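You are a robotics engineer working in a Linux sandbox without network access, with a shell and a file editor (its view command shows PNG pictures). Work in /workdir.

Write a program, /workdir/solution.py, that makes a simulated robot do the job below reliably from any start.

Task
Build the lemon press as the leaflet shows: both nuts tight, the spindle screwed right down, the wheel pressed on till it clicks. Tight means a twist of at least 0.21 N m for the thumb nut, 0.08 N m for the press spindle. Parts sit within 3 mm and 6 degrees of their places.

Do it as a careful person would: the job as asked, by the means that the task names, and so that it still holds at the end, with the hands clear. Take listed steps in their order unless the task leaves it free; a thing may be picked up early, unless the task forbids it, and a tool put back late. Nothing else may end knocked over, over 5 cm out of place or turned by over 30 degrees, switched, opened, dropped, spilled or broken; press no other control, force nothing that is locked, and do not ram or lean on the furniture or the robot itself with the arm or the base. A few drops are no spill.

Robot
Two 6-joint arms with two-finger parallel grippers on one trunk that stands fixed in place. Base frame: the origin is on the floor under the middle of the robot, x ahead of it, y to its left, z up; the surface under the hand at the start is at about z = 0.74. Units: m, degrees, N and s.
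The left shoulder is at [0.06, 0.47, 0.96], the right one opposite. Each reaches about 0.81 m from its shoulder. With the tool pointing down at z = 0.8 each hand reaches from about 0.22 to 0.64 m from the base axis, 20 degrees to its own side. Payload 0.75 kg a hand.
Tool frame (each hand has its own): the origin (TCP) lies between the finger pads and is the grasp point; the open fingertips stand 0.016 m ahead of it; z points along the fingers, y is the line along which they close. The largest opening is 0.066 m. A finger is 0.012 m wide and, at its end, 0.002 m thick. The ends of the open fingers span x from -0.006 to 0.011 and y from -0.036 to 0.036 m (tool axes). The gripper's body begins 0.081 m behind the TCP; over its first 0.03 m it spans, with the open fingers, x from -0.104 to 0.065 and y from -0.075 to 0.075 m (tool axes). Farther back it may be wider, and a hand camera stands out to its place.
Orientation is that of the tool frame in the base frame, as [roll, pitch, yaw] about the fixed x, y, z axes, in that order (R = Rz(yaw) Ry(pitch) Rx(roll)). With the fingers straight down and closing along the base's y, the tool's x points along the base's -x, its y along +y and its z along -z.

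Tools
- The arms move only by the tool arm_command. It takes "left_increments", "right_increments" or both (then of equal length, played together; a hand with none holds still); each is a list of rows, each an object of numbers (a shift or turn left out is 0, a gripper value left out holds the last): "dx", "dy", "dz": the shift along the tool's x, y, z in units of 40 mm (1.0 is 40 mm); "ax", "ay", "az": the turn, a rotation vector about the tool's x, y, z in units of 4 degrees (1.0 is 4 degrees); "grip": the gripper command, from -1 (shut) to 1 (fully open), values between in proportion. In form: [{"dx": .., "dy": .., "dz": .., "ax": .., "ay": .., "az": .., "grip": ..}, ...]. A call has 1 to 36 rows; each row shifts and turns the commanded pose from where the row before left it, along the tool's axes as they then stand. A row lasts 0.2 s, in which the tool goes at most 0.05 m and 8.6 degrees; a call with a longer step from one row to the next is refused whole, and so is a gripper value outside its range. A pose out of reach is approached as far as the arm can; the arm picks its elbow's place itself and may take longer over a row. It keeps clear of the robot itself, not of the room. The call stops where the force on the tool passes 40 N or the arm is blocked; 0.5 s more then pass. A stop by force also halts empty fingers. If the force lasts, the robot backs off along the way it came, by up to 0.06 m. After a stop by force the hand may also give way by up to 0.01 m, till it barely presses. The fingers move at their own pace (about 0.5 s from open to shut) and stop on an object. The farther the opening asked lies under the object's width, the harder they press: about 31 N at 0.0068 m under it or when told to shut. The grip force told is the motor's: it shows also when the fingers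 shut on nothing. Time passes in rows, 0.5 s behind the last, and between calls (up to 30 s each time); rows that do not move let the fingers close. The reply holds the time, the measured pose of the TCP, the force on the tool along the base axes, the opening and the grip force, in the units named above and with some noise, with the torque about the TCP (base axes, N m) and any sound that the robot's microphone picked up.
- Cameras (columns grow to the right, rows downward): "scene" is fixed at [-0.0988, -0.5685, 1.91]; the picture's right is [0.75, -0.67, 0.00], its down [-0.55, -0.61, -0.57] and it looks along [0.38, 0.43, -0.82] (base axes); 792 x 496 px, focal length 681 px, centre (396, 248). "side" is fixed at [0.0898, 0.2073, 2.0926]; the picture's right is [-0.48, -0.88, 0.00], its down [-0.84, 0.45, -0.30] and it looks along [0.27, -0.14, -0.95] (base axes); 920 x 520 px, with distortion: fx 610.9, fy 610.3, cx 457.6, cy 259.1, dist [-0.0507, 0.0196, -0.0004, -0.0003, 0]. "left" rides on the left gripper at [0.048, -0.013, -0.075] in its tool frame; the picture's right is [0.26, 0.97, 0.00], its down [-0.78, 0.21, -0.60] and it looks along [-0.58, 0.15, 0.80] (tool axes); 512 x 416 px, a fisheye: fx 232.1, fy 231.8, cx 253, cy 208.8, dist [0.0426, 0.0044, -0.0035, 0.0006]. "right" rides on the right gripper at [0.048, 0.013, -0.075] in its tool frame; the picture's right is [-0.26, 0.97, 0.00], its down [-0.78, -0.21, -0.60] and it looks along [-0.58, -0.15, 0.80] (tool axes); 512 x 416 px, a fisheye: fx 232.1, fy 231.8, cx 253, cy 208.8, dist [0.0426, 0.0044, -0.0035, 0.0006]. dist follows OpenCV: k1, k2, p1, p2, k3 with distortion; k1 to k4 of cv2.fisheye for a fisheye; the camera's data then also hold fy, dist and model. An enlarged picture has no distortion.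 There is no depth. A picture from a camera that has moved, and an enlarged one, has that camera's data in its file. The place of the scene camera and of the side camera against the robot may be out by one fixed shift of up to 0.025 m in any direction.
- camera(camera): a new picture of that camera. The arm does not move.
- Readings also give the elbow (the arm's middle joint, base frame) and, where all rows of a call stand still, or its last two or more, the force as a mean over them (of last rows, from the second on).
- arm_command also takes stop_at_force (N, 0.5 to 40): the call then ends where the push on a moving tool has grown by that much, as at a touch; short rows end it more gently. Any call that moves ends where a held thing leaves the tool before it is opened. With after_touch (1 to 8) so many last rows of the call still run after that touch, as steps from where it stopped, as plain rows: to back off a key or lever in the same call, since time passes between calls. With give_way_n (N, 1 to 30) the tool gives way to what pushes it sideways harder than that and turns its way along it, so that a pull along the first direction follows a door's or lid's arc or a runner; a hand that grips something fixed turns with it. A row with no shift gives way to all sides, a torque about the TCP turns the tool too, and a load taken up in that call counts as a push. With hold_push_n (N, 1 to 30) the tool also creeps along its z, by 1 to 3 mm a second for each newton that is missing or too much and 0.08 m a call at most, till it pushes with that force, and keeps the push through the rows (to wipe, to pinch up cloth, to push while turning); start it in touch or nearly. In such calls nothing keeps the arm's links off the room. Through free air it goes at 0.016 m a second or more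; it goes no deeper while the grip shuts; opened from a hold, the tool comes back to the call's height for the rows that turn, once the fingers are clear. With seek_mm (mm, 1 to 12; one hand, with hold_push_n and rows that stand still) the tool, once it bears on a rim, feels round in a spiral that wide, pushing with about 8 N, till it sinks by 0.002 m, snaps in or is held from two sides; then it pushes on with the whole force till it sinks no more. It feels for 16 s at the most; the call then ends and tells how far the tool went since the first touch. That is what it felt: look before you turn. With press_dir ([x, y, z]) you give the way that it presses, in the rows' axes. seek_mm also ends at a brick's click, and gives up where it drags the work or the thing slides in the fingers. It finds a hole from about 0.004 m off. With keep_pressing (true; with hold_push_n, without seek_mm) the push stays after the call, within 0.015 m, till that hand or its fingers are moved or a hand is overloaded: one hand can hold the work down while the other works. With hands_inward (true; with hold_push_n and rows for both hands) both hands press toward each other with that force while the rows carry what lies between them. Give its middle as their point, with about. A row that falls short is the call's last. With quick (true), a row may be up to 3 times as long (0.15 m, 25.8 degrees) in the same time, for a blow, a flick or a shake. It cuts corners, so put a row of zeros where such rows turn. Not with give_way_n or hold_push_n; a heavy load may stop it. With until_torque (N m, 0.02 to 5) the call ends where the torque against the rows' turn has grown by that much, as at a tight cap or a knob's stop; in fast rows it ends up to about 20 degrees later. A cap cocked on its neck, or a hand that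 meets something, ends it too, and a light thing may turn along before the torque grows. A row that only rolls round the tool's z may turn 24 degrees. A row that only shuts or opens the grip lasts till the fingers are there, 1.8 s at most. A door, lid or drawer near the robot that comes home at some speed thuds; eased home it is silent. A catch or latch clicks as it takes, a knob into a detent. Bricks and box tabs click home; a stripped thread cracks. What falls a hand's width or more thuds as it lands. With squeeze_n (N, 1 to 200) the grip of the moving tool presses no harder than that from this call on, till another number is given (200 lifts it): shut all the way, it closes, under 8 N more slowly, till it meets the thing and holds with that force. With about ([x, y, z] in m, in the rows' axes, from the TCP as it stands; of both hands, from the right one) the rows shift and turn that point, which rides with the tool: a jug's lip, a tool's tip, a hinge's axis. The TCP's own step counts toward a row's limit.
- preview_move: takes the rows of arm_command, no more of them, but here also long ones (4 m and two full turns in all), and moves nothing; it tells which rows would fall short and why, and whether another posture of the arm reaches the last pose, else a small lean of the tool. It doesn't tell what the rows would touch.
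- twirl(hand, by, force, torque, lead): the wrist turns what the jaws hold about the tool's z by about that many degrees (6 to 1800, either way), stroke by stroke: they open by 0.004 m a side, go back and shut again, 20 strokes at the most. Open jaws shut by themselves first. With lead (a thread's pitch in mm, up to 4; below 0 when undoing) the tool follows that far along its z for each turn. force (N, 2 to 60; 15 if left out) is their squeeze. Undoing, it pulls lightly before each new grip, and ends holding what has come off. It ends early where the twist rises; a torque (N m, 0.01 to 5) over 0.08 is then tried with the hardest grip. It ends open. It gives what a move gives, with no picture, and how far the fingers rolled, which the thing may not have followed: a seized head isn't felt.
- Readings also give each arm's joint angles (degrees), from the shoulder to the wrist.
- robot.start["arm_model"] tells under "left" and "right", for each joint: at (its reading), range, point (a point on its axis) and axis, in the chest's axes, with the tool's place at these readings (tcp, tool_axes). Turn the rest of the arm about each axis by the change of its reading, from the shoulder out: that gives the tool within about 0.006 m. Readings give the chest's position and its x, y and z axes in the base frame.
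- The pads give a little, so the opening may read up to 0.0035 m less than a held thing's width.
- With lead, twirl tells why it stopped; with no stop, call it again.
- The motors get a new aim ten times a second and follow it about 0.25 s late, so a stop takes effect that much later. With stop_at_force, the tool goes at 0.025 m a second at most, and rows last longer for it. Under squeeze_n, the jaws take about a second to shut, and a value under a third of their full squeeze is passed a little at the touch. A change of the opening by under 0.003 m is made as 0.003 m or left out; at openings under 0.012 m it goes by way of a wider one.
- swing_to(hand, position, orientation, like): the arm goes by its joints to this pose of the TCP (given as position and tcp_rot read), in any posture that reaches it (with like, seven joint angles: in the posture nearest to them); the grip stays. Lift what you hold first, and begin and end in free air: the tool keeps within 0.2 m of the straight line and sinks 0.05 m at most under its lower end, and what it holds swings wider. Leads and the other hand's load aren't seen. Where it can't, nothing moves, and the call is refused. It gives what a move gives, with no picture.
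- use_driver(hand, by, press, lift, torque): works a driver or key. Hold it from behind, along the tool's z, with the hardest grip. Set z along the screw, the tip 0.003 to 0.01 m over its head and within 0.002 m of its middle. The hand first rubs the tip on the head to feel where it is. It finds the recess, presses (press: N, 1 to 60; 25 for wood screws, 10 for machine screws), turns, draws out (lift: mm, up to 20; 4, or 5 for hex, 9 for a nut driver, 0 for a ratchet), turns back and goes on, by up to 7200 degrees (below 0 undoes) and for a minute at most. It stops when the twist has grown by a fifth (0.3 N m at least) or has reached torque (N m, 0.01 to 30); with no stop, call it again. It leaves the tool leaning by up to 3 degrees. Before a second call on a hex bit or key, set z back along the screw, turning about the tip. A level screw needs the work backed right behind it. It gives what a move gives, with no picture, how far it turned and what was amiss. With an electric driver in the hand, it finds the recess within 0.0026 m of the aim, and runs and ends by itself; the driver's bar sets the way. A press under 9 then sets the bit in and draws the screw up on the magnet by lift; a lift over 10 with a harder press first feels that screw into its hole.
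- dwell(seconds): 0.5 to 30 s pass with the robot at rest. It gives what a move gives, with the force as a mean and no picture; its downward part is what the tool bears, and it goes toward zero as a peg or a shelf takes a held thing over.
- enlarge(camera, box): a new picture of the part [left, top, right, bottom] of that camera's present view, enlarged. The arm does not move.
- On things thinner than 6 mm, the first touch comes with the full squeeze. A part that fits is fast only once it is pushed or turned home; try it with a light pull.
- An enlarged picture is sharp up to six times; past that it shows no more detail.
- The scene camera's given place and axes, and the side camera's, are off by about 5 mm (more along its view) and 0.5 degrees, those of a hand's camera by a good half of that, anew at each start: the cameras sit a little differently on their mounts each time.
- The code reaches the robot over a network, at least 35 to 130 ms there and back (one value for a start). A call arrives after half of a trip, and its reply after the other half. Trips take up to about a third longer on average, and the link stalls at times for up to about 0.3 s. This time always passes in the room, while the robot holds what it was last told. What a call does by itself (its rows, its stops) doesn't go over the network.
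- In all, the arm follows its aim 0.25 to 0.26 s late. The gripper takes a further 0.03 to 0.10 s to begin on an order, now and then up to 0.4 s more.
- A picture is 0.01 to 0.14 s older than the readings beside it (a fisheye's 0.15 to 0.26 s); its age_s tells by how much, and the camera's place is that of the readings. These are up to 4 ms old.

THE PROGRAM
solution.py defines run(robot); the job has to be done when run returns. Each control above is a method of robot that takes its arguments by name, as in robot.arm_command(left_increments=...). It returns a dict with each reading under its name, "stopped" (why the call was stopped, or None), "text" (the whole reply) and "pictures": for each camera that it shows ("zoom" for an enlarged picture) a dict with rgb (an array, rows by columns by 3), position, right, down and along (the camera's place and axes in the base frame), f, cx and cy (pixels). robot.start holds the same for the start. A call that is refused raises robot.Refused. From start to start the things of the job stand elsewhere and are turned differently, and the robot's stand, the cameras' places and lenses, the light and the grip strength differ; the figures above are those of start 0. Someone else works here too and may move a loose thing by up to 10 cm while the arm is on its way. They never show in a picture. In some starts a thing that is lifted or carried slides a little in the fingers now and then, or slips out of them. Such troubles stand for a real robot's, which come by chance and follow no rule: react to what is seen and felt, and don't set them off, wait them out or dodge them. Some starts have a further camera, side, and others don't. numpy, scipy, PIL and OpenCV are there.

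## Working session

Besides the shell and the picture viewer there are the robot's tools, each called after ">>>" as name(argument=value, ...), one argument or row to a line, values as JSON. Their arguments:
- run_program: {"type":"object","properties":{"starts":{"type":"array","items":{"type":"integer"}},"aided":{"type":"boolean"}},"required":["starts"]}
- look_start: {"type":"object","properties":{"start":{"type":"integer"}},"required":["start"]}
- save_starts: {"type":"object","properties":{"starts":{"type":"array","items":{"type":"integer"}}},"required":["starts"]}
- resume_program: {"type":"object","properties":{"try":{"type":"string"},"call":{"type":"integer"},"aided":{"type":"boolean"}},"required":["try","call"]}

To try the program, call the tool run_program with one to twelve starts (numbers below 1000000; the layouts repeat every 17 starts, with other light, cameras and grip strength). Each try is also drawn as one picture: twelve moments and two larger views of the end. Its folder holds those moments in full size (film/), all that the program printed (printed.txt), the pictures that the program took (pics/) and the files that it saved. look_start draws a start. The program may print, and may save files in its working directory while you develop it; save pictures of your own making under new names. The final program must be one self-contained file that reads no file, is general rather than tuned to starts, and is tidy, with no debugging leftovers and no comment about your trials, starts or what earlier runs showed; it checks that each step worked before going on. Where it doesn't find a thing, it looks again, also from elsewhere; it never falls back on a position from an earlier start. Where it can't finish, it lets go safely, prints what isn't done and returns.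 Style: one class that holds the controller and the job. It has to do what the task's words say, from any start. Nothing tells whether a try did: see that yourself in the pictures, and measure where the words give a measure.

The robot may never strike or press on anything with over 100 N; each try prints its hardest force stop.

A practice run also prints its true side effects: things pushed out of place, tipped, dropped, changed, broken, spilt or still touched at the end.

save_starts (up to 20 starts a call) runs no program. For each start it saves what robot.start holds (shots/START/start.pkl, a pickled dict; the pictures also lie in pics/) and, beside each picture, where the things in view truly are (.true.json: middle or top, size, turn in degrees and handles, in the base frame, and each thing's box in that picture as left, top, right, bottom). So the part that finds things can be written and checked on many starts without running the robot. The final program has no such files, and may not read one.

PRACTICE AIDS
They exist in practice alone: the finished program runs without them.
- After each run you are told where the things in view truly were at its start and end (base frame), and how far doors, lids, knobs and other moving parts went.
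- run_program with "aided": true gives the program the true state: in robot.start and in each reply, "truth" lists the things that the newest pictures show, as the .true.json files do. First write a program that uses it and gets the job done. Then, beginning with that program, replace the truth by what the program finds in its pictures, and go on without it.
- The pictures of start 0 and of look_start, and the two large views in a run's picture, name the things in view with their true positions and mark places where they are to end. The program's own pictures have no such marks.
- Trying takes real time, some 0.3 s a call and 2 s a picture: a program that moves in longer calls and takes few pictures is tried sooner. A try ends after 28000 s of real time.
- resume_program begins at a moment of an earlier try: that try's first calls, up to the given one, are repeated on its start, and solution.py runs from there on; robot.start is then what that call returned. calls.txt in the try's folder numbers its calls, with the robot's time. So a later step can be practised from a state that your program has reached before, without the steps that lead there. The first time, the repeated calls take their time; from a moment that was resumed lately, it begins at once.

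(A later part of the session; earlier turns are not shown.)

```bash
cd /workdir; cat src/55_plan.py; cat src/65_screw.py
```

```text
    # ----------------------------------------------------------------------------------------------- planning

    def map_clutter(self, views):
        """Finds the table's edges and the room that other things take: all that no view sees the table through."""
        grid = np.stack(np.meshgrid(np.arange(180, 820, 8.0), np.arange(-760, 700, 8.0), TABLE + np.arange(0, 300, 15.0),
                                    indexing="ij"), axis=-1).astype(np.float32)
        free, taken = np.zeros(grid.shape[:3], bool), np.zeros(grid.shape[:2], int)
        for view in views:
            self.revisit(view)
            table, dark = self.colour_map(view, "table"), self.colour_map(view, "dark")
            pixels = self.project(view.picture, place_points(invert(self.where(view.camera)), grid))
            column, row = np.moveaxis(np.int32(pixels + 0.5).clip(0, np.subtract(dark.shape[::-1], 1)), -1, 0)
            inside = self.in_frame(view.picture, pixels)
            free |= inside & (cv2.erode(table, None) > 0.5)[row, column]
            known = self.silhouette(view, [body for body in self.bodies if body.shape and body.kind != "palm"])
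            strange = cv2.dilate(np.maximum(np.maximum(table, dark), known), np.ones((5, 5))) < 0.3
            taken += (inside & strange[row, column])[..., 0]
        self.revisit(self.latest)
        bare = grid[cv2.morphologyEx(np.uint8(free[..., 0]), cv2.MORPH_OPEN, np.ones((3, 3))) > 0][:, 0]
        self.front, self.left_edge = np.percentile(bare[:, 0], 0.5) - 6, np.percentile(bare[:, 1], 99.8)
        on_top = (grid[..., 0, 0] > self.front + 12) & (grid[..., 0, 1] < self.left_edge - 12)
        apart = cKDTree(self.obstacles(*self.arms.values())[:, :2]).query(grid[..., 0, :2])[0] > 14
        columns = cv2.morphologyEx(np.uint8((taken > 0) & ~free[..., 0] & on_top & apart), cv2.MORPH_OPEN, np.ones((2, 2)))
        solid = np.logical_and.accumulate(~free, axis=2) & (cv2.dilate(columns, None) > 0)[..., None]
        self.clutter = np.vstack([PLATFORM, grid[solid & ~binary_erosion(solid)] + 7 * UP])

    def obstacles(self, *apart):
        """Points on everything but these bodies and arms and what they carry."""
        left_out = {id(member) for body in apart for member in self.members(body)}
        return np.vstack([self.clutter] + [place_points(self.where(body), body.shape.skin[body.shape.normals[:, 2] > -0.9])
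                                           for body in self.bodies if body.shape and id(body) not in left_out])

    def room(self, arm, pose, opening, points, load=None, grazing=False):
        """How far a hand at a pose, and a load in it, stay from the table and from the points; 30 at most.
        Fingers that are allowed to graze need only just clear the table."""
        parts = [(arm.palm, pose)] + [(finger, pose @ shift(y=sign * opening / 2)) for sign, finger in zip((-1, 1), arm.fingers)]
        least = 30.0
        for part, at in parts + ([(load, pose @ load.pose)] if load else []):
            shape = part.shape
            height = (shape.corners @ at[2, :3]).min() + at[2, 3] - TABLE
            least = min(least, 12 * (height - 1) if grazing and part.kind == "finger" else height)
            near = points[np.abs((points - at[:3, 3]) @ at[:3, 2] - shape.middle[2]) < shape.half[2] + least]
            near = place_points(invert(at), near)
            gaps = (np.abs(near - shape.middle) - shape.half).max(axis=1)
            least = min(least, -depth_in(shape.planes, near[gaps < least]).max(initial=-30))
        return least

    def effort(self, arm, poses, reserve=True):
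        """How hard a hand finds it to take these poses: stretch, lean and twist. Infinite if it cannot,
        or if that leaves no reserve for corrections."""
        joints, spare = [], reserve * np.array([5, 4, 9, 5, 5, 5])
        for pose in poses:
            joints.append(self.joints_for(arm, pose))
            if joints[-1] is None or np.any(joints[-1] < LOWEST_JOINTS + spare) or np.any(joints[-1] > HIGHEST_JOINTS - spare):
                return np.inf
        _, _, elbow, roll, pitch, twist = np.abs(joints).T
        return ((max(0, 55 - elbow.min()) / 22) ** 2 + (angle_between(poses[0][:3, 2], -UP) / 40) ** 2
                + (twist.max() / 170) ** 4 + (roll.max() / 90) ** 2 + max(0, 30 - pitch.min()) / 15)

    @staticmethod
    def pick_poses(pose, rise):
        """The tool's poses for taking a thing: standing off, coming in, grasping, lifting."""
        return [pose @ shift(z=-STAND_OFF), pose @ shift(z=-STAND_OFF / 2), pose, shift(z=rise) @ pose]

    @staticmethod
    def put_poses(pose, goal):
        """The tool's poses for putting a thing in: hovering, going down, letting go, backing off."""
        return [shift(z=goal.entry + HOVER) @ pose, shift(z=goal.entry / 2 + goal.drop) @ pose,
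                shift(z=goal.drop) @ pose, shift(z=goal.drop) @ pose @ shift(z=-STAND_OFF)]

    def plan(self, body, start, goal, fresh=False):
        """The best arm, grasp and seat for taking a body from a pose, or from the hand that holds it, to a goal."""
        holder = next((arm for arm in self.arms.values() if arm.held is body and arm.side in goal.sides and not fresh), None)
        if holder:
            choices = [(holder, Record(**dict(vars(holder.grasp), pose=invert(body.pose))))]
        else:
            choices = [(self.arms[side], grasp) for side in goal.sides for grasp in GRASPS[body.kind] if grasp.use in goal.uses]
        seats, known, options = goal.seat @ np.array(goal.alike), {}, []
        rise = body.rise if fresh or all(arm.held is not body for arm in self.arms.values()) else 0

        def cached(name, arm, pose, compute):
            key = name, arm.side, (pose[:3].round(2) + 0.0).tobytes()
            if key not in known:
                known[key] = compute()
            return known[key]

        for arm, grasp in choices:
            pick = start @ grasp.pose
            first = 0.0 if holder else self.effort(arm, self.pick_poses(pick, rise)) if pick[2, 2] < -0.55 else np.inf
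            if first < np.inf:
                for seat, put in zip(seats, self.where(goal.parent) @ seats @ grasp.pose):
                    if put[2, 2] < -0.55:
                        second = cached("effort", arm, put, lambda: self.effort(arm, self.put_poses(put, goal), not holder))
                        wrist = abs(self.twist_of(arm, put) - self.twist_of(arm, pick)) / 400
                        options.append(Record(cost=first + second + wrist + grasp.cost, arm=arm, grasp=grasp, seat=seat, pick=pick, put=put))
        points = self.obstacles(body, *self.arms.values())
        at_pick = points if rise else self.obstacles(body, self.other(body.parent))
        own, best = place_points(start, body.shape.skin), None
        for option in sorted((option for option in options if option.cost < np.inf), key=lambda option: option.cost):
            if best and option.cost > best.cost - 0.02:
                break
            arm, grasp = option.arm, option.grasp
            room = cached("put", arm, option.put, lambda: min(
                self.room(arm, shift(z=3 * bool(holder)) @ pose, grasp.width + 2 * RELEASE, points, grazing=True)
                for pose in self.put_poses(option.put, goal))) + bool(holder)
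            if room > 1.2 and not holder:
                room = min(room, cached("pick", arm, option.pick, lambda: min(
                    [self.room(arm, pose, grasp.opening, at_pick, grazing=True) for pose in self.pick_poses(option.pick, rise)]
                    + [30 * (self.room(arm, option.pick, grasp.opening, own) > 1.2)])))
            option.cost += max(0, 7 - room) / 6 + max(0, 18 - room) / 60
            if room > 1.2 and (best is None or option.cost < best.cost):
                best = option
        return best

    @staticmethod
    def twist_of(arm, pose):
        """Roughly the wrist's angle for a pose of the tool."""
        outward = pose[:2, 3] - SHOULDER[arm.side][:2]
        return np.arctan2(outward[0] * pose[1, 1] - outward[1] * pose[0, 1], outward @ pose[:2, 1]) / RADIAN % 360 - 90

    def free_poses(self, body, sides, keep_clear):
        """Poses in which a body has room on the table, those first that are roomy and handy for these arms."""
        spots = np.array(list(itertools.product(np.arange(self.front, 640, 12), np.arange(-620, self.left_edge, 12))))
        others = cKDTree(np.vstack([self.obstacles(body, *self.arms.values())[:, :2], *keep_clear]))

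        def spare(points):
            return np.minimum(others.query(points)[0], np.minimum(points[:, 0] - self.front, self.left_edge - points[:, 1]) + 8)

        room = spare(spots) - body.shape.half[:2].min()
        cost = np.maximum(0, 45 - room) + sum(np.abs(length(spots - SHOULDER[side][:2]) - 420).clip(70) for side in sides) / 3
        tried = []
        for spot in spots[np.argsort(cost)][room[np.argsort(cost)] > 9]:
            if len(tried) < 8 and all(length(spot - other) > 40 for other in tried):
                poses = [on_table(*spot, yaw) @ shift(*-place_points(resting, body.shape.middle)[:2]) @ resting
                         for resting, period in RESTINGS[body.kind] for yaw in range(0, period or 1, 30)]
                poses = [pose for pose in poses if spare(place_points(pose, body.shape.skin[::5])[:, :2]).min() > 9]
                tried += [spot] * bool(poses)
                yield from poses

    def raised(self, arm, pose, height, pull):
        """Joint readings for the tool lifted to a height and drawn toward the shoulder, at least by the pull."""
        inward, rise = unit((SHOULDER[arm.side] - pose[:3, 3]) * [1, 1, 0]), max(0, height - pose[2, 3])
        for distance in np.arange(pull, 300 * bool(rise or pull), 10):
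            joints = self.joints_for(arm, shift(*inward * distance + rise * UP) @ pose)
            if joints is not None and joints[2] > LOWEST_JOINTS[2] + 5:
                return joints
        return self.line(arm, pose, pose, 1)[0]

    def route(self, arm, goal, opening):
        """Joint readings, one for each row, that take the tool to a pose clear of everything."""
        start, points = self.where(arm), self.obstacles(arm)
        slack = np.array([self.room(arm, pose, opening, points, arm.held) - 3 for pose in (start, goal)])

        def is_clear(path, margin):
            for k in np.argsort(np.arange(len(path)) % 4, kind="stable"):
                pose = self.pose_for(arm, path[k])
                away = [length(pose[:3, 3] - at[:3, 3]) + angle_between(pose[:3, 0], at[:3, 0]) for at in (start, goal)]
                if self.room(arm, pose, opening, points, arm.held) < min(margin, *(slack + 0.1 * np.array(away))):
                    return False
            return True

        def paths_between(first, last):
            for height, (slant, pull) in itertools.product(TABLE + np.array([0, 70, 110, 150, 190, 230, 280, 330]),
                                                           ((0, 0), (0, 70), (30, 30), (70, 70), (0, 160), (30, 160))):
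                stops = [arm.joints] + [self.raised(arm, *stop) for stop in ((first, 0, 0), (first, height, slant), (first, height, pull),
                                                                             (last, height, pull), (last, height, slant), (last, 0, 0))]
                stops += self.line(arm, goal, goal, 1)
                yield [joints for pair in zip(stops, stops[1:]) if np.abs(pair[1] - pair[0]).max() > 0.3
                       for joints in self.sweep(arm.side, *pair)] or stops[-1:]

        def roomier(pose):
            asides = [pose] + [shift(*step, 10) @ pose for step in circle(30, corners=12)]
            return max((aside for aside in asides if aside is pose or self.effort(arm, [aside], False) < np.inf),
                       key=lambda aside: min(20, self.room(arm, aside, opening, points, arm.held)))

        for margins, sidestep in (((22, 12, 5), False), ((12, 5, 1), True)):
            paths = sorted(paths_between(*map(roomier, (start, goal))) if sidestep else paths_between(start, goal), key=len)
            for margin, path in itertools.product(margins, paths):
                if is_clear(path, margin):
                    return path
        raise self.Trouble("there is no clear way for the hand")

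    def travel(self, arm, goal, opening=None):
        """Takes the tool to a pose through free air."""
        self.renew_aim(arm)
        path = self.route(arm, goal, max(arm.opening, opening or 0))
        before = path[max(0, len(path) - 3)]
        self.follow(arm, path, opening, rest=1)
        self.learn_friction(arm, before)
        arm.parked = False

    def park(self, *arms):
        for arm in arms:
            if not arm.parked:
                self.travel(arm, leaning(arm.side, SHOULDER[arm.side] * [1, 0.8, 1] + [190, 0, 50]))
                arm.parked = True

    # ----------------------------------------------------------------------------------------------- screwing

    @staticmethod
    def wound(arm):
        """How far the wrist has turned from the beginning of a stroke."""
        return arm.joints[5] * JOINT_SIGNS[arm.side][5] + STROKE / 2

    def stroke(self, arm, degrees, pace=23.0, **options):
        """Turns what the fingers hold and gives the twist that it then resists with."""
        reply = self.roll(arm, degrees, pace, **options)
        return max(reply[arm.side + "_ft_torque"][2], options.get("until_torque", 0) if reply["stopped"] else 0)

    def start_thread(self, arm, goal, seat):
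        """Sets the load on its thread, gives it the first turn under a light push and opens the fingers."""
        body, seat = arm.held, seat @ turn("z", self.wound(arm))
        self.travel(arm, self.above(arm, goal, seat, goal.entry + HOVER))
        self.watch_load(arm, goal.marks)
        self.enter(arm, goal, seat)
        if self.lower(arm, self.above(arm, goal, seat, goal.thread - 3), 3) > 6.5:
            self.back_out(arm, goal, seat, "sticks before its thread")
        self.roll(arm, STROKE, until_torque=0.2)
        self.watch_load(arm)
        height = (invert(self.where(goal.parent)) @ self.where(body))[2, 3]
        self.put(body, goal.parent, shift(*seat[:2, 3], height), [0.2, 0.2, 1, 0.2, 0.2, 0])
        arm.held = None
        self.slide(arm, self.where(arm))
        self.set_grip(arm, arm.grasp.opening)

    def take_thread(self, arm, body, goal, squeeze):
        """Winds the wrist back and shuts the fingers on a part that sits on its thread, wherever the hand is."""
        grasp = next(grasp for grasp in GRASPS[body.kind] if grasp.use == "twirl")

        def wound_back():
            pose = self.where(body) @ grasp.pose
            joints = self.line(arm, pose, pose, 1)[0]
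            return pose @ turn("z", -joints[5] * JOINT_SIGNS[arm.side][5] - STROKE / 2)

        if length(self.where(arm)[:3, 3] - wound_back()[:3, 3]) > 12:
            self.park(self.other(arm))
            self.close_in(arm, body, Record(**dict(vars(grasp), pose=invert(self.where(body)) @ wound_back())))
        if arm.opening < grasp.width + 4:
            self.set_grip(arm, grasp.opening)
        self.renew_aim(arm)
        sunk = wound_back()[2, 3] - self.where(arm)[2, 3]
        if sunk > 0.5:
            self.slide(arm, shift(z=sunk + 1) @ self.where(arm), 2, rest=1)
        self.roll(arm, -self.wound(arm))
        self.loosen(body, [0, 0, 1 + goal.pitch / 2, 0, 0, 0])
        if not self.sight(self.look(arm), body):
            self.let_go(arm, grasp.opening)
            self.lost = body
            raise self.Trouble(f"the {body.kind} is not on its thread")
        self.settle(arm, wound_back(), 0.9, height=0.6)
        self.set_grip(arm, 0, squeeze_n=squeeze)
        if abs(arm.opening + 1 - grasp.width) > 3:
            self.let_go(arm, grasp.opening)
            raise self.Trouble(f"the fingers missed the {body.kind}")

    def catch_thread(self, arm, body, goal):
        """Lifts a part that has slid past the start of its thread, and lets it down on that slowly."""
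        for height in (goal.thread + 4, goal.thread - 3):
            before = self.where(arm)
            self.slide(arm, shift(z=goal.seat[2, 3] + height - body.pose[2, 3]) @ before, 1.2, rest=1)
            body.pose = shift(z=self.where(arm)[2, 3] - before[2, 3]) @ body.pose
        self.loosen(body, [0, 0, 2, 0, 0, 0])

    def screw_home(self, body, goal):
        """Runs a part down its thread with a light grip, then tightens it in small steps, well past its torque."""
        arm = self.arms[min(goal.sides, key=lambda side: length(self.where(body)[:3, 3] - SHOULDER[side]))]
        try:
            for _ in range(int(1.5 * goal.thread / goal.pitch * 360 / STROKE) + 3):
                self.take_thread(arm, body, goal, LIGHT_GRIP)
                near = body.pose[2, 3] < goal.seat[2, 3] + 2 + goal.pitch
                if self.stroke(arm, STROKE, 12 if near else 23, until_torque=0.13) >= 0.13:
                    break
            else:
                self.catch_thread(arm, body, goal)
                raise self.Trouble(f"the {body.kind} does not come to its stop")
            self.take_thread(arm, body, goal, goal.grip)
            twists = []
            while len(twists) < 13 and max(twists, default=0) < goal.torque + 0.13:
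                twists.append(self.stroke(arm, 2))
            self.roll(arm, (arm.joints - arm.aim)[5] * JOINT_SIGNS[arm.side][5])
        finally:
            self.set_grip(arm, 2 * body.shape.half[0] + 14, squeeze_n=HARD_GRIP)
        if body.pose[2, 3] > goal.seat[2, 3] + 3 or max(twists) < goal.torque + 0.06:
            raise self.Trouble(f"the {body.kind} is not tight")
        self.let_go(arm, arm.opening)
```

```bash
cd /workdir; cat src/60_handling.py
```

```text
    # ----------------------------------------------------------------------------------------------- handling

    def look(self, arm):
        arm.view = self.make_view(self.robot.camera(camera=arm.side)["pictures"][arm.side], arm.camera)
        return arm.view

    def confirm(self, view, body, *spreads):
        """Looks for a body where it should be, allowing it more play only where that fits clearly better.
        True if it shows there in its colours."""
        recall = best = self.remember()
        needed = 0.55
        for spread in spreads or [np.zeros(6)]:
            self.loosen(body, spread)
            share = self.observe(view, body)
            if share > needed and self.resemblance(view, [body])[1] > max(0.25, 1.1 - share):
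                best, needed = self.remember(), share + 0.13
            recall()
            if needed > 0.88:
                break
        best()
        return best is not recall

    def root_of(self, body):
        return body if body.parent is None or body.parent.kind == "arm" else self.root_of(body.parent)

    def sight(self, view, body):
        """True if a resting body, or what it stands in, shows about where it should be."""
        root = self.root_of(body)
        if root.parent is not None:
            return self.confirm(view, body, *SLIPS)
        nudge = FLAT * [1, 1, 0, 0, 0, 40 / root.shape.radius]
        found = self.confirm(view, root, 0.4 * nudge, 4 * nudge)
        return found if root is body else self.confirm(view, body)

    def shows(self, arm, marks):
        """True if enough of one of the marks lies open to the arm's camera to tell where it is."""
        return any(len(self.edges(arm.view, mark.shape, invert(self.where(arm.camera)) @ self.where(mark),
                                  self.screens(arm.camera, mark))[0]) > 70 for mark in marks)

    def vantage(self, arm, hover, marks):
        """The pose nearest to a hover from which the marks show past the load."""
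        points = self.obstacles(arm, self.other(arm))
        offsets = sorted(itertools.product((0, -45, 45, -90, 90), (0, -45, 45, -90, 90), (0, 45, 120, 160)), key=length)
        try:
            for offset in offsets:
                pose = shift(*offset) @ hover
                if self.effort(arm, [pose]) < np.inf and (not any(offset) or self.room(arm, pose, arm.opening, points, arm.held) > 8):
                    arm.joints = self.joints_for(arm, pose)
                    if self.shows(arm, marks):
                        return pose
        finally:
            arm.joints = self.latest.stances[BOTH.index(arm.side)][0]
        return hover

    def holds(self, arm, view):
        return arm.opening > arm.grasp.width - 7 and self.confirm(view, arm.held, *SLIPS)

    def watch_load(self, arm, marks=()):
        """Looks how the load sits in the fingers and where the marks are that it is to meet."""
        view = self.look(arm)
        if not self.holds(arm, view):
            raise self.Trouble(f"the {arm.held.kind} is not in the fingers as it should be")
        if marks and not any([self.sight(view, marks[0])] + [self.confirm(view, mark) for mark in marks[1:]]) \
                and self.shows(arm, marks):
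            self.lost = self.root_of(marks[0])
            raise self.Trouble(f"the {marks[0].kind} is not where it was")

    def close_in(self, arm, body, grasp):
        """Brings the open fingers round a body by sight and shuts them."""
        planned = self.where(body) @ grasp.pose
        self.travel(arm, planned @ shift(z=-STAND_OFF), grasp.opening)
        for distance in (STAND_OFF / 2, 0):
            if not self.sight(self.look(arm), body):
                self.lost = body
                raise self.Trouble(f"the {body.kind} is not where it was")
            goal = self.where(body) @ grasp.pose
            if np.abs(twist_between(planned, goal)).max() > 9:
                raise self.Trouble(f"the {body.kind} has been moved")
            if not distance:
                self.settle(arm, goal @ shift(z=-STAND_OFF / 2), 2.5)
            self.slide(arm, goal @ shift(z=-distance - 1), 7, rest=1)
        self.settle(arm, goal, 0.9 if grasp.use == "twirl" else 1.2, height=0.6)
        self.set_grip(arm, 0)
        if abs(arm.opening + 1.5 - grasp.width) > 4:
            self.let_go(arm, grasp.opening)
            raise self.Trouble(f"the fingers missed the {body.kind}")

    def pick(self, arm, body, grasp):
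        """Takes a body from where it rests, or from the other hand."""
        giver = self.other(arm)
        if giver.held is not body:
            self.park(giver)
        self.close_in(arm, body, grasp)
        along = twist_between(self.where(arm), self.where(body) @ grasp.pose) * [1, 0, 1, 0, 1, 0]
        self.put(body, arm, pose_of(along) @ invert(grasp.pose), [0.5, 0.25, 0.5, 1.5, 0.7, 0.7], kept=[1, 0, 1, 0, 1, 0])
        arm.held, arm.grasp = body, grasp
        if giver.held is body:
            self.let_go(giver, giver.grasp.opening + 10)
            self.park(giver)
        else:
            self.slide(arm, shift(z=body.rise) @ self.where(arm), 6, rest=1)
        self.watch_load(arm)

    def let_go(self, arm, opening):
        arm.held, arm.aim_known = None, False
        self.set_grip(arm, opening)
        self.slide(arm, self.where(arm) @ shift(z=-STAND_OFF), 9, rest=1)

    def other(self, arm):
        return self.arms["right" if arm.side == "left" else "left"]

    def lower(self, arm, pose, speed=4.0):
        """Goes down to a pose in short stages, pressing a little if need be, and tells how far above it the tool stays."""
        distance = self.where(arm)[2, 3] - pose[2, 3]
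        for height in np.linspace(distance, 0, int(max(distance, 0) / 18) + 2)[1:]:
            stage = shift(z=height) @ pose
            self.slide(arm, stage, speed)
            lag = self.where(arm)[2, 3] - stage[2, 3]
            if lag > (5 if height else 2):
                self.play([(arm, [arm.aim + (self.line(arm, stage, stage, 1)[0] - arm.joints) * min(1, 6 / lag)])])
                if self.where(arm)[2, 3] > stage[2, 3] + 5:
                    break
        return self.where(arm)[2, 3] - pose[2, 3]

    def above(self, arm, goal, seat, height):
        """The tool's pose that holds its load at a height over its seat."""
        return self.where(goal.parent) @ shift(z=height) @ seat @ invert(arm.held.pose)

    def line_up(self, arm, goal, seat, aside=(0, 0)):
        """Brings the load's foot by sight to just over where it enters."""
        for _ in range(3):
            self.slide(arm, self.above(arm, goal, seat, goal.entry + 7), 6, rest=1)
            before = self.above(arm, goal, seat, 0)
            self.watch_load(arm, goal.marks)
            if np.abs(twist_between(before, self.above(arm, goal, seat, 0))).max() < 2.5:
                break
        foot = place_points(arm.held.pose @ invert(seat), (seat @ shift(*arm.held.shape.middle))[:3, 3] * [1, 1, 0]
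                            + UP * place_points(seat, arm.held.shape.corners)[:, 2].min())
        self.settle(arm, shift(*aside) @ self.above(arm, goal, seat, goal.entry + 3), 0.7, foot,
                    arm.held.shape.half[0] * (arm.held.kind not in ROUND))

    def enter(self, arm, goal, seat):
        """Starts the load into its seat, trying a little aside where it bears on a rim or gives way in the fingers."""
        depth = min(goal.lead_in, goal.entry - goal.drop)
        for aside in PECKS:
            self.line_up(arm, goal, seat, aside)
            lag = self.lower(arm, shift(*aside) @ self.above(arm, goal, seat, goal.entry - depth))
            if depth < 4:
                return
            if lag < 0.5 * depth:
                self.watch_load(arm)
                load = invert(self.where(goal.parent)) @ self.where(arm.held)
                if place_points(load - seat, arm.held.shape.corners)[:, 2].max() < goal.entry - depth + 5.5:
                    return
        self.back_out(arm, goal, seat, "does not go in")

    def back_out(self, arm, goal, seat, complaint):
        """Lifts a load that is stuck straight out of its seat, and raises Trouble."""
        load = invert(self.where(goal.parent)) @ self.where(arm.held)
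        rise = goal.entry + HOVER - place_points(load - seat, arm.held.shape.corners)[:, 2].min()
        self.slide(arm, shift(z=rise) @ self.where(arm), 7)
        raise self.Trouble(f"the {arm.held.kind} {complaint}")

    def put_in(self, arm, goal, seat):
        """Lowers the load into its seat and lets go."""
        body = arm.held
        self.enter(arm, goal, seat)
        if self.lower(arm, self.above(arm, goal, seat, goal.drop - 1.5), 6) > 4.5:
            self.back_out(arm, goal, seat, "sticks on its way in")
        self.release(arm, goal, seat)
        self.check_seat(arm, body, goal)

    def release(self, arm, goal, seat):
        self.put(arm.held, goal.parent, seat, goal.play, kept=FLAT * (goal.parent is None))
        arm.held.rise = max(RISE, goal.entry + 10)
        self.let_go(arm, arm.grasp.width + 2 * RELEASE)

    @staticmethod
    def seated(body, goal):
        """True if the belief has the body in its seat."""
        if goal.parent is None or body.parent is not goal.parent or goal.loose:
            return False
        offset = place_points(body.pose, body.shape.middle) - place_points(goal.seat, body.shape.middle)
        offset[2] -= np.clip(offset[2], 0, goal.thread)
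        turns = [twist_between(goal.seat @ alike, body.pose)[3:] * [1, 1, body.kind not in ROUND] for alike in goal.alike]
        return length(offset) < 2.6 and length(np.array(turns)).min() < 5

    def check_seat(self, arm, body, goal):
        """Raises Trouble unless the body shows in its seat."""
        view = self.look(arm)
        for mark in goal.marks:
            self.confirm(view, mark)
        recall = self.remember()
        if not (self.confirm(view, body, *SEAT_DOUBTS) if goal.parent else self.sight(view, body)):
            self.lost = body
            raise self.Trouble(f"the {body.kind} is not where it was put")
        if goal.parent:
            if not self.seated(body, goal):
                raise self.Trouble(f"the {body.kind} is not seated")
            recall()
            self.confirm(view, body)

    @staticmethod
    def goal_for(body, parent, seat, **details):
        """Where a body is to go. Heights are counted from the seat: at the entry it meets its counterpart, at the drop
        it is let go, at the thread it begins to screw. It goes freely by the lead-in at least, and the play tells how
        loosely it sits. The marks are looked at on the way in. A push fit is loose until it has snapped in."""
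        return Record(**{**dict(parent=parent, seat=seat, alike=ALIKE[body.kind], entry=0.0, drop=0.0, thread=0.0, lead_in=7.0,
                                play=FLAT * [0.4, 0.4, 0, 0, 0, 0.5], marks=[], loose=False, sides=BOTH,
                                uses=("carry", "twirl"), finish=None), **details})

    def set_aside(self, body, goal, keep_clear=()):
        """Moves a body to a free spot on the table from where one grasp takes it to its goal, if it has one."""
        holder = [arm.side for arm in self.arms.values() if arm.held is body]
        for sides in (goal.sides, BOTH, *([side] for side in BOTH)):
            for pose in self.free_poses(body, sides, keep_clear):
                stop = self.goal_for(body, None, pose, uses=("carry", "twirl", "shift"), sides=holder or BOTH)
                if self.plan(body, self.where(body), stop) and (goal.seat is None or self.plan(body, pose, goal, fresh=True)):
                    return self.carry(body, stop)
        raise self.Trouble(f"no hand can take the {body.kind} where it belongs")

    def fetch(self, body, goal):
        """Takes a body and holds it over its goal; gives the arm and the seat."""
        if self.is_missing(body):
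            self.lost = self.root_of(body)
            raise self.Trouble(f"the {self.lost.kind} has not been found")
        plan = self.plan(body, self.where(body), goal)
        if plan is None:
            self.set_aside(body, goal)
            plan = self.plan(body, self.where(body), goal)
        if plan and plan.arm.held is not body:
            self.pick(plan.arm, body, plan.grasp)
            plan = self.plan(body, self.where(body), goal)
        if plan is None:
            raise self.Trouble(f"the {body.kind} cannot be taken to its place from where it is")
        arm, seat = plan.arm, plan.seat
        if goal.parent:
            body.places = [(goal.parent, seat)] + [place for place in body.places if place[0] is not goal.parent]
        self.park(self.other(arm))
        hover = self.above(arm, goal, seat, goal.entry + HOVER)
        vantage = self.vantage(arm, hover, goal.marks) if goal.marks else hover
        self.travel(arm, vantage)
        self.watch_load(arm, goal.marks)
        moved = self.above(arm, goal, seat, goal.entry + HOVER)
        if np.abs(twist_between(vantage, moved)).max() > 8:
            self.travel(arm, moved)
        return arm, seat

    def carry(self, body, goal):
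        if not self.seated(body, goal):
            arm, seat = self.fetch(body, goal)
            (goal.finish or self.put_in)(arm, goal, seat)

    def persist(self, action, *arguments):
        """Tries an action until it works, and between tries sorts out what has gone wrong."""
        for tries_left in range(5, -1, -1):
            try:
                return action(*arguments)
            except self.Trouble:
                if not tries_left:
                    raise
            self.recover()

    def put_down(self, arm):
        """Lowers whatever the fingers hold onto a free part of the table until it touches, and lets go."""
        body, tool = arm.held, self.where(arm)
        height = length(place_points(body.pose, body.shape.corners)).max() + 10
        for spot in self.free_poses(body, [arm.side], ()):
            for pose in (shift(*spot[:3, 3] - self.where(body)[:3, 3]) @ tool, leaning(arm.side, spot[:3, 3])):
                steps = [shift(z=TABLE + z - pose[2, 3]) @ pose for z in np.arange(height, 20, -5)]
                if self.effort(arm, steps) < np.inf and self.room(arm, steps[-1], WIDEST, self.obstacles(arm), grazing=True) > 3:
                    self.travel(arm, steps[0])
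                    any(self.lower(arm, step) > 3.5 for step in steps)
                    self.put(body, None, self.where(body), np.zeros(6))
                    return self.let_go(arm, min(WIDEST, arm.opening + 20))
        raise self.Trouble(f"there is no room to put the {body.kind} down")

    def recover(self):
        """Frees a hand whose load is gone or askew, and searches for what is missing."""
        for arm in self.arms.values():
            if arm.held and not self.holds(arm, self.look(arm)):
                self.lost = arm.held
                if arm.opening > 0.2:
                    self.put_down(arm)
                else:
                    self.put(self.lost, None, self.where(self.lost), np.zeros(6))
                    arm.held = None
        if self.lost:
            self.search(self.lost)
            self.lost = None
```

```bash
cd /workdir; cat src/70_job.py
```

```text
    # ---------------------------------------------------------------------------------------------- searching

    def view_from(self, arm, pose):
        """A view of the table from a pose; the fingers in it tell where the camera sits on the hand."""
        self.park(self.other(arm))
        self.travel(arm, pose, None if arm.held else WIDEST)
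        return self.look(arm)

    def scan(self, stations):
        """Views of the table from those stations at which the hands have room."""
        poses = [(self.arms[side], shift(x, sign * y, z) @ turn("y", 180 - tilt) @ turn("z", sign * twist))
                 for side, sign in zip(BOTH, (-1, 1)) for x, y, z, tilt, twist in stations]
        return [self.view_from(arm, pose) for arm, pose in poses
                if self.room(arm, pose, WIDEST, self.obstacles(*self.arms.values()), arm.held) > 20]

    def survey(self):
        """Finds the parts and what else stands on the table, and calibrates the arms on them.
        A part that stays hidden is searched for again when its turn comes."""
        views, missing = [], [body for body in self.bodies if body.kind in RESTINGS and body.parent is None]
        for stations in STATIONS:
            if missing:
                views += self.scan(stations)
                for view in views[::2]:
                    self.revisit(view)
                    for finger in view.camera.parent.fingers:
                        self.observe(view, finger)
                missing = [body for body in missing if not self.find(body, views, RESTINGS[body.kind][:1])]
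        if self.is_missing(self.base):
            raise self.Trouble("the base cannot be found")
        self.map_clutter(views)

    def look_round(self, spot):
        """Views of a spot from up to three sides, by the hand that is nearer to it."""
        arm, views = min(self.arms.values(), key=lambda arm: length(spot - SHOULDER[arm.side]) + 150 * bool(arm.held)), []
        for twist in (0, 70, -70):
            poses = [leaning(arm.side, spot, tilt, twist) @ shift(z=-distance) for distance in (140, 210, 280) for tilt in range(0, 49, 12)]
            pose = next((pose for pose in poses if self.effort(arm, [pose]) < np.inf
                         and self.room(arm, pose, WIDEST, self.obstacles(arm), arm.held) > 25), None)
            if pose is not None:
                views.append(self.view_from(arm, pose))
        return views

    def count_sightings(self, views, test, *arguments):
        count = 0
        for view in views:
            self.revisit(view)
            count += test(view, *arguments)
        self.revisit(self.latest)
        return count

    def search_near(self, body, spot, restings):
        """Looks for a body round a spot: where it is believed to be, in the places made for it, and on the table."""
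        views = self.look_round(spot)
        if body.parent is None and self.count_sightings(views, self.sight, body) > 1:
            return True
        for parent, pose in body.places:
            if length(self.where(parent)[:3, 3] - spot) < 200:
                self.put(body, parent, pose, np.zeros(6))
                if not self.count_sightings(views, self.sight, self.root_of(parent)):
                    self.search(self.root_of(parent))
                if self.count_sightings(views, self.confirm, body, *SEAT_DOUBTS) > 1:
                    return True
        self.put(body, None, AWAY, np.zeros(6))
        body.rise = RISE
        return self.find(body, views, restings)

    def search(self, body):
        """Looks for a body near where it last was, then all over the table."""
        if not self.is_missing(body):
            body.last_seen = self.where(body)
        restings = RESTINGS[body.kind]
        if body.last_seen is not None:
            restings = [(turn("z", yaw_of(body.last_seen @ invert(resting)) - period / 2) @ resting, period) for resting, period in restings]
            if self.search_near(body, body.last_seen[:3, 3] * [1, 1, 0] + (TABLE + 30) * UP, restings):
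                return
        if not any(self.find(body, self.scan(stations), restings) for stations in STATIONS):
            raise self.Trouble(f"the {body.kind} cannot be found")
        skin = self.skin_of(body, body.pose)[0]
        own = cKDTree(skin[:, :2]).query(self.clutter[:, :2])[0] < 22
        if self.clutter[own, 2].max(initial=0) < skin[:, 2].max() + 60:
            self.clutter = self.clutter[~own]

    # ------------------------------------------------------------------------------------------------ the base

    def base_path(self, target, bend):
        """Poses of the base on its way to a target; the bend tells how late it moves sideways."""
        start = self.where(self.base)
        step = np.r_[target[:2, 3] - start[:2, 3], yaw_of(invert(start) @ target)]
        return [on_table(*np.r_[start[:2, 3], yaw_of(start)] + step * [share, share ** bend, share ** bend])
                for share in np.linspace(0, 1, 25)]

    def awkwardness(self, pose):
        """How badly a base at this pose suits the arms: the left works upright all over the pan, the right at its rod."""
        left, right = (length((pose[:3, 3] - SHOULDER[side])[:2]) for side in ("left", "right"))
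        rod = length((place_points(pose, np.array([ROD_OFFSET, 0, 0])) - SHOULDER["right"])[:2])
        overhang = self.front - place_points(pose, self.base.shape.corners[:12])[:, 0].min()
        return (2 * max(0, left - 535) + 0.5 * max(0, right - 570) + 2 * max(0, overhang + 8) + 0.5 * abs(yaw_of(pose) + 90)
                + 10 * (max(0, left - 562) + max(0, rod - 565) + max(0, overhang - 25)))

    def plan_base(self):
        """The way to the handiest place that the base can be drawn to without meeting anything but the nuts."""
        others = cKDTree(self.obstacles(self.base, *self.nuts, *self.arms.values())[:, :2])
        outline = self.base.shape.points[self.base.shape.points[:, 2] < 2]
        least = min(9, others.query(place_points(self.where(self.base), outline)[:, :2])[0].min() - 1)
        targets = [on_table(*pose) for pose in itertools.product(range(320, 460, 6), range(-40, 170, 6), range(-120, -59, 6))]
        best, best_cost = None, np.inf
        for cost, target in sorted(((self.awkwardness(target), target) for target in targets), key=lambda pair: pair[0]):
            if cost >= best_cost:
                break
            spare = others.query(place_points(target, outline)[:, :2])[0].min()
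            cost += 2 * max(0, 25 - spare)
            if spare > 9 and cost < best_cost:
                for path in (self.base_path(target, bend) for bend in (1, 2.5, 0.5)):
                    if others.query(np.vstack([place_points(pose, outline)[:, :2] for pose in path]))[0].min() > least:
                        best, best_cost = path, cost
                        break
        if best is None:
            raise self.Trouble("there is no room for the base within reach")
        return best

    def rod_grasp(self, arm, path):
        """The grasp of the rod on an arm's side that serves all along the base's way."""
        points = self.obstacles(*self.arms.values(), self.base)
        own = self.skin_of(self.base, path[0])[0]
        grasps = [grasp for grasp in GRASPS["base"] if (grasp.pose[0, 3] > 0) == (arm.side == "right")]
        efforts = [self.effort(arm, self.pick_poses(path[0] @ grasp.pose, 0) + self.pick_poses(path[-1] @ grasp.pose, 0))
                   + abs((path[0] @ grasp.pose)[0, 0]) for grasp in grasps]
        for k in np.argsort(efforts)[:np.isfinite(efforts).sum()]:
            pose, opening = path[0] @ grasps[k].pose, grasps[k].opening
            if (self.room(arm, pose, opening, own) > 4 and min(self.room(arm, at, opening, points) for at in self.pick_poses(pose, 0)) > 6
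                    and self.room(arm, pose, opening, self.obstacles(arm, self.base)) > 25):
                return grasps[k]
        raise self.Trouble("the base's rods are out of reach")

    def draw_base_near(self):
        """Clears the nuts out of the way and draws the base by both rods to where the hands can work upright."""
        path = self.plan_base()
        if self.awkwardness(self.where(self.base)) < self.awkwardness(path[-1]) + 22:
            return
        swept = [place_points(pose, self.base.shape.skin[::20])[:, :2] for pose in path[::3] + [on_table(self.front + 95, 10, 90)]]
        self.nuts.sort(key=lambda nut: -self.where(nut)[1, 3])
        for nut, side in zip(self.nuts, BOTH):
            if min(length(points - self.where(nut)[:2, 3]).min() for points in swept) < 40:
                self.set_aside(nut, self.goal_for(nut, None, None, sides=[side]), swept)
        arms = list(self.arms.values())
        self.park(*arms)
        try:
            for arm in arms:
                arm.grasp = self.rod_grasp(arm, path)
                self.close_in(arm, self.base, arm.grasp)
            grips = [invert(self.where(self.base)) @ self.where(arm) for arm in arms]
            path = [pose @ pose_of(share * twist_between(path[0], self.where(self.base))) for pose, share in zip(path, np.linspace(1, 0, len(path)))]
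            self.play([(arm, self.aims_along(arm, [self.line(arm, pose @ grip, pose @ grip, 1)[0] for pose in path]))
                       for arm, grip in zip(arms, grips)])
            self.play([(arm, np.linspace(arm.aim, arm.aim + self.line(arm, path[-1] @ grip, path[-1] @ grip, 1)[0] - arm.joints, 4))
                       for arm, grip in zip(arms, grips)])
        finally:
            holding = [arm for arm in arms if 2 < arm.opening < 12]
            if len(holding) == 2:
                left, right = (place_points(self.where(arm), np.array([3, 0, 4.1])) for arm in arms)
                self.put(self.base, None, on_table(*(left + right)[:2] / 2, np.arctan2(*(right - left)[1::-1]) / RADIAN),
                         FLAT * [2, 2, 0, 0, 0, 1])
            for arm in holding:
                self.play([(arm, [arm.joints + self.leads(arm, arm.joints).mean(axis=0)])])
                self.let_go(arm, arm.grasp.opening)
        for arm in arms:
            if not self.sight(self.look(arm), self.base):
                self.lost = self.base
                raise self.Trouble("the base is not where it was drawn to")
        if self.awkwardness(self.where(self.base)) > self.awkwardness(path[-1]) + 30:
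            raise self.Trouble("the base has not come along")

    # ------------------------------------------------------------------------------------------------- the job

    def fit_pan(self):
        """The base is drawn near before the pan goes on, and again after it, as the pan may have been in its way."""
        self.persist(self.draw_base_near)
        self.persist(self.carry, self.pan, self.goal_for(self.pan, self.base, shift(z=PLATE_TOP), entry=8, marks=[self.base]))
        self.persist(self.draw_base_near)

    def fit_staves(self):
        for stave, angle in zip(self.staves, range(90, 450, 36)):
            seat = turn("z", angle) @ shift(POCKET_RADIUS, 0, PAN_FLOOR) @ turn("z", 90)
            self.persist(self.carry, stave, self.goal_for(stave, self.pan, seat, entry=BOSS_TOP - PAN_FLOOR, marks=[self.base, self.pan],
                                                          play=[0.4, 0.4, 0.1, 0.5, 0.5, 1.5]))

    def fit_hoop(self):
        seat = shift(z=PAN_FLOOR + STAVE_LENGTH + 3 - HOOP_HEIGHT)
        self.persist(self.carry, self.hoop, self.goal_for(self.hoop, self.pan, seat, entry=12, drop=5, marks=[self.base, self.pan],
                                                          play=[0.7, 0.7, 0.2, 0.2, 0.2, 0]))

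    def fit_ram(self):
        self.persist(self.carry, self.ram, self.goal_for(self.ram, self.pan, shift(z=BOSS_TOP), entry=54, marks=[self.base, self.pan, self.hoop],
                                                         play=[0.8, 0.8, 0.2, 0.1, 0.1, 0]))

    def fit_tubes(self):
        for tube, x in zip(self.tubes, (-ROD_OFFSET, ROD_OFFSET)):
            self.persist(self.carry, tube, self.goal_for(tube, self.base, shift(x, 0, PLATE_TOP), entry=ROD_TOP - PLATE_TOP,
                                                         marks=[self.base, self.pan]))

    def fit_beam(self):
        height = PLATE_TOP + TUBE_LENGTH
        self.persist(self.carry, self.beam, self.goal_for(self.beam, self.base, shift(z=height), entry=ROD_TOP - height,
                                                          marks=[self.base, self.pan, *self.tubes], play=[0.3, 0.3, 0.2, 0.2, 0.1, 0.2]))

    def fit_nuts(self):
        height = PLATE_TOP + TUBE_LENGTH + BEAM_HEIGHT
        for nut, x in zip(self.nuts, (-ROD_OFFSET, ROD_OFFSET)):
            goal = self.goal_for(nut, self.base, shift(x, 0, height), sides=["left" if x < 0 else "right"], entry=ROD_TOP - height, lead_in=4.5, thread=8.7, uses=["twirl"],
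                                 marks=[self.base, self.beam], finish=self.start_thread, pitch=1.25, torque=0.21, grip=HARD_GRIP)
            self.persist(self.carry, nut, goal)
            self.persist(self.screw_home, nut, goal)

    def offer(self, arm, goal, seat):
        """The load stays where it is, for the other hand to take."""

    def bring_spindle(self, goal):
        """The spindle lies on its side, so the right hand takes it by the thread and offers its collar to the left."""
        if self.arms["left"].held is not self.spindle and not self.seated(self.spindle, goal):
            meeting = shift(self.where(self.base)[0, 3], 0, TABLE + 205) @ turn("x", -45)
            self.carry(self.spindle, self.goal_for(self.spindle, None, meeting, uses=["offer"], sides=["right"], finish=self.offer))
        self.carry(self.spindle, goal)

    def fit_spindle(self):
        height = PLATE_TOP + BOSS_TOP + RAM_HEIGHT + THREAD_LENGTH
        goal = self.goal_for(self.spindle, self.base, shift(z=height), entry=PLATE_TOP + TUBE_LENGTH + BEAM_HEIGHT + THREAD_LENGTH - height,
                             thread=10.0, uses=["twirl"], sides=["left"], marks=[self.base, self.beam], finish=self.start_thread,
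                             pitch=2.0, torque=0.08, grip=LIGHT_GRIP)
        self.persist(self.bring_spindle, goal)
        self.persist(self.screw_home, self.spindle, goal)

    def press_on(self, arm, goal, seat):
        """Sets the load on its peg and presses ever harder until it clicks."""
        body = arm.held
        self.enter(arm, goal, seat)
        self.lower(arm, self.above(arm, goal, seat, 2))
        try:
            for force in (8, 13, *range(17, 40, 3)):
                if goal.loose:
                    self.push(arm, self.where(body)[:3, 3], force)
                    goal.loose = not self.has_clicked()
        except self.Trouble:
            goal.loose = not self.has_clicked()
        self.push(arm, self.where(body)[:3, 3], 0)
        if goal.loose:
            raise self.Trouble(f"the {body.kind} does not click")
        self.release(arm, goal, seat)
        self.check_seat(arm, body, goal)

    def has_clicked(self):
        return "snap" in self.latest.heard or "click" in self.latest.heard

    def fit_wheel(self):
        self.persist(self.carry, self.wheel, self.goal_for(self.wheel, self.spindle, shift(z=COLLAR_HEIGHT), entry=STUB_TOP - COLLAR_HEIGHT,
                                                           loose=True, marks=[self.base, self.beam], finish=self.press_on))

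    def stand_down(self):
        """Puts down what the hands still hold and takes them clear."""
        for arm in self.arms.values():
            try:
                if arm.held and arm.opening > 0.2:
                    self.put_down(arm)
                elif arm.opening < 12:
                    self.let_go(arm, 30)
                arm.held = None
                self.park(arm)
            except self.Trouble as trouble:
                print(f"The {arm.side} hand is not clear: {trouble}.")

    def build(self):
        """Goes through the leaflet's steps and tells what is not done, should one of them fail."""
        steps = [("finding the parts", self.survey), ("the pan", self.fit_pan), ("the staves", self.fit_staves),
                 ("the hoop", self.fit_hoop), ("the ram", self.fit_ram), ("the tubes", self.fit_tubes), ("the beam", self.fit_beam),
                 ("the nuts", self.fit_nuts), ("the spindle", self.fit_spindle), ("the wheel", self.fit_wheel)]
        try:
            while steps:
                steps[0][1]()
                del steps[0]
            print("The press is built.")
        except self.Trouble as trouble:
            print(f"Stopped because {trouble}. Not done: {', '.join(name for name, _ in steps)}.")
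        self.stand_down()
```

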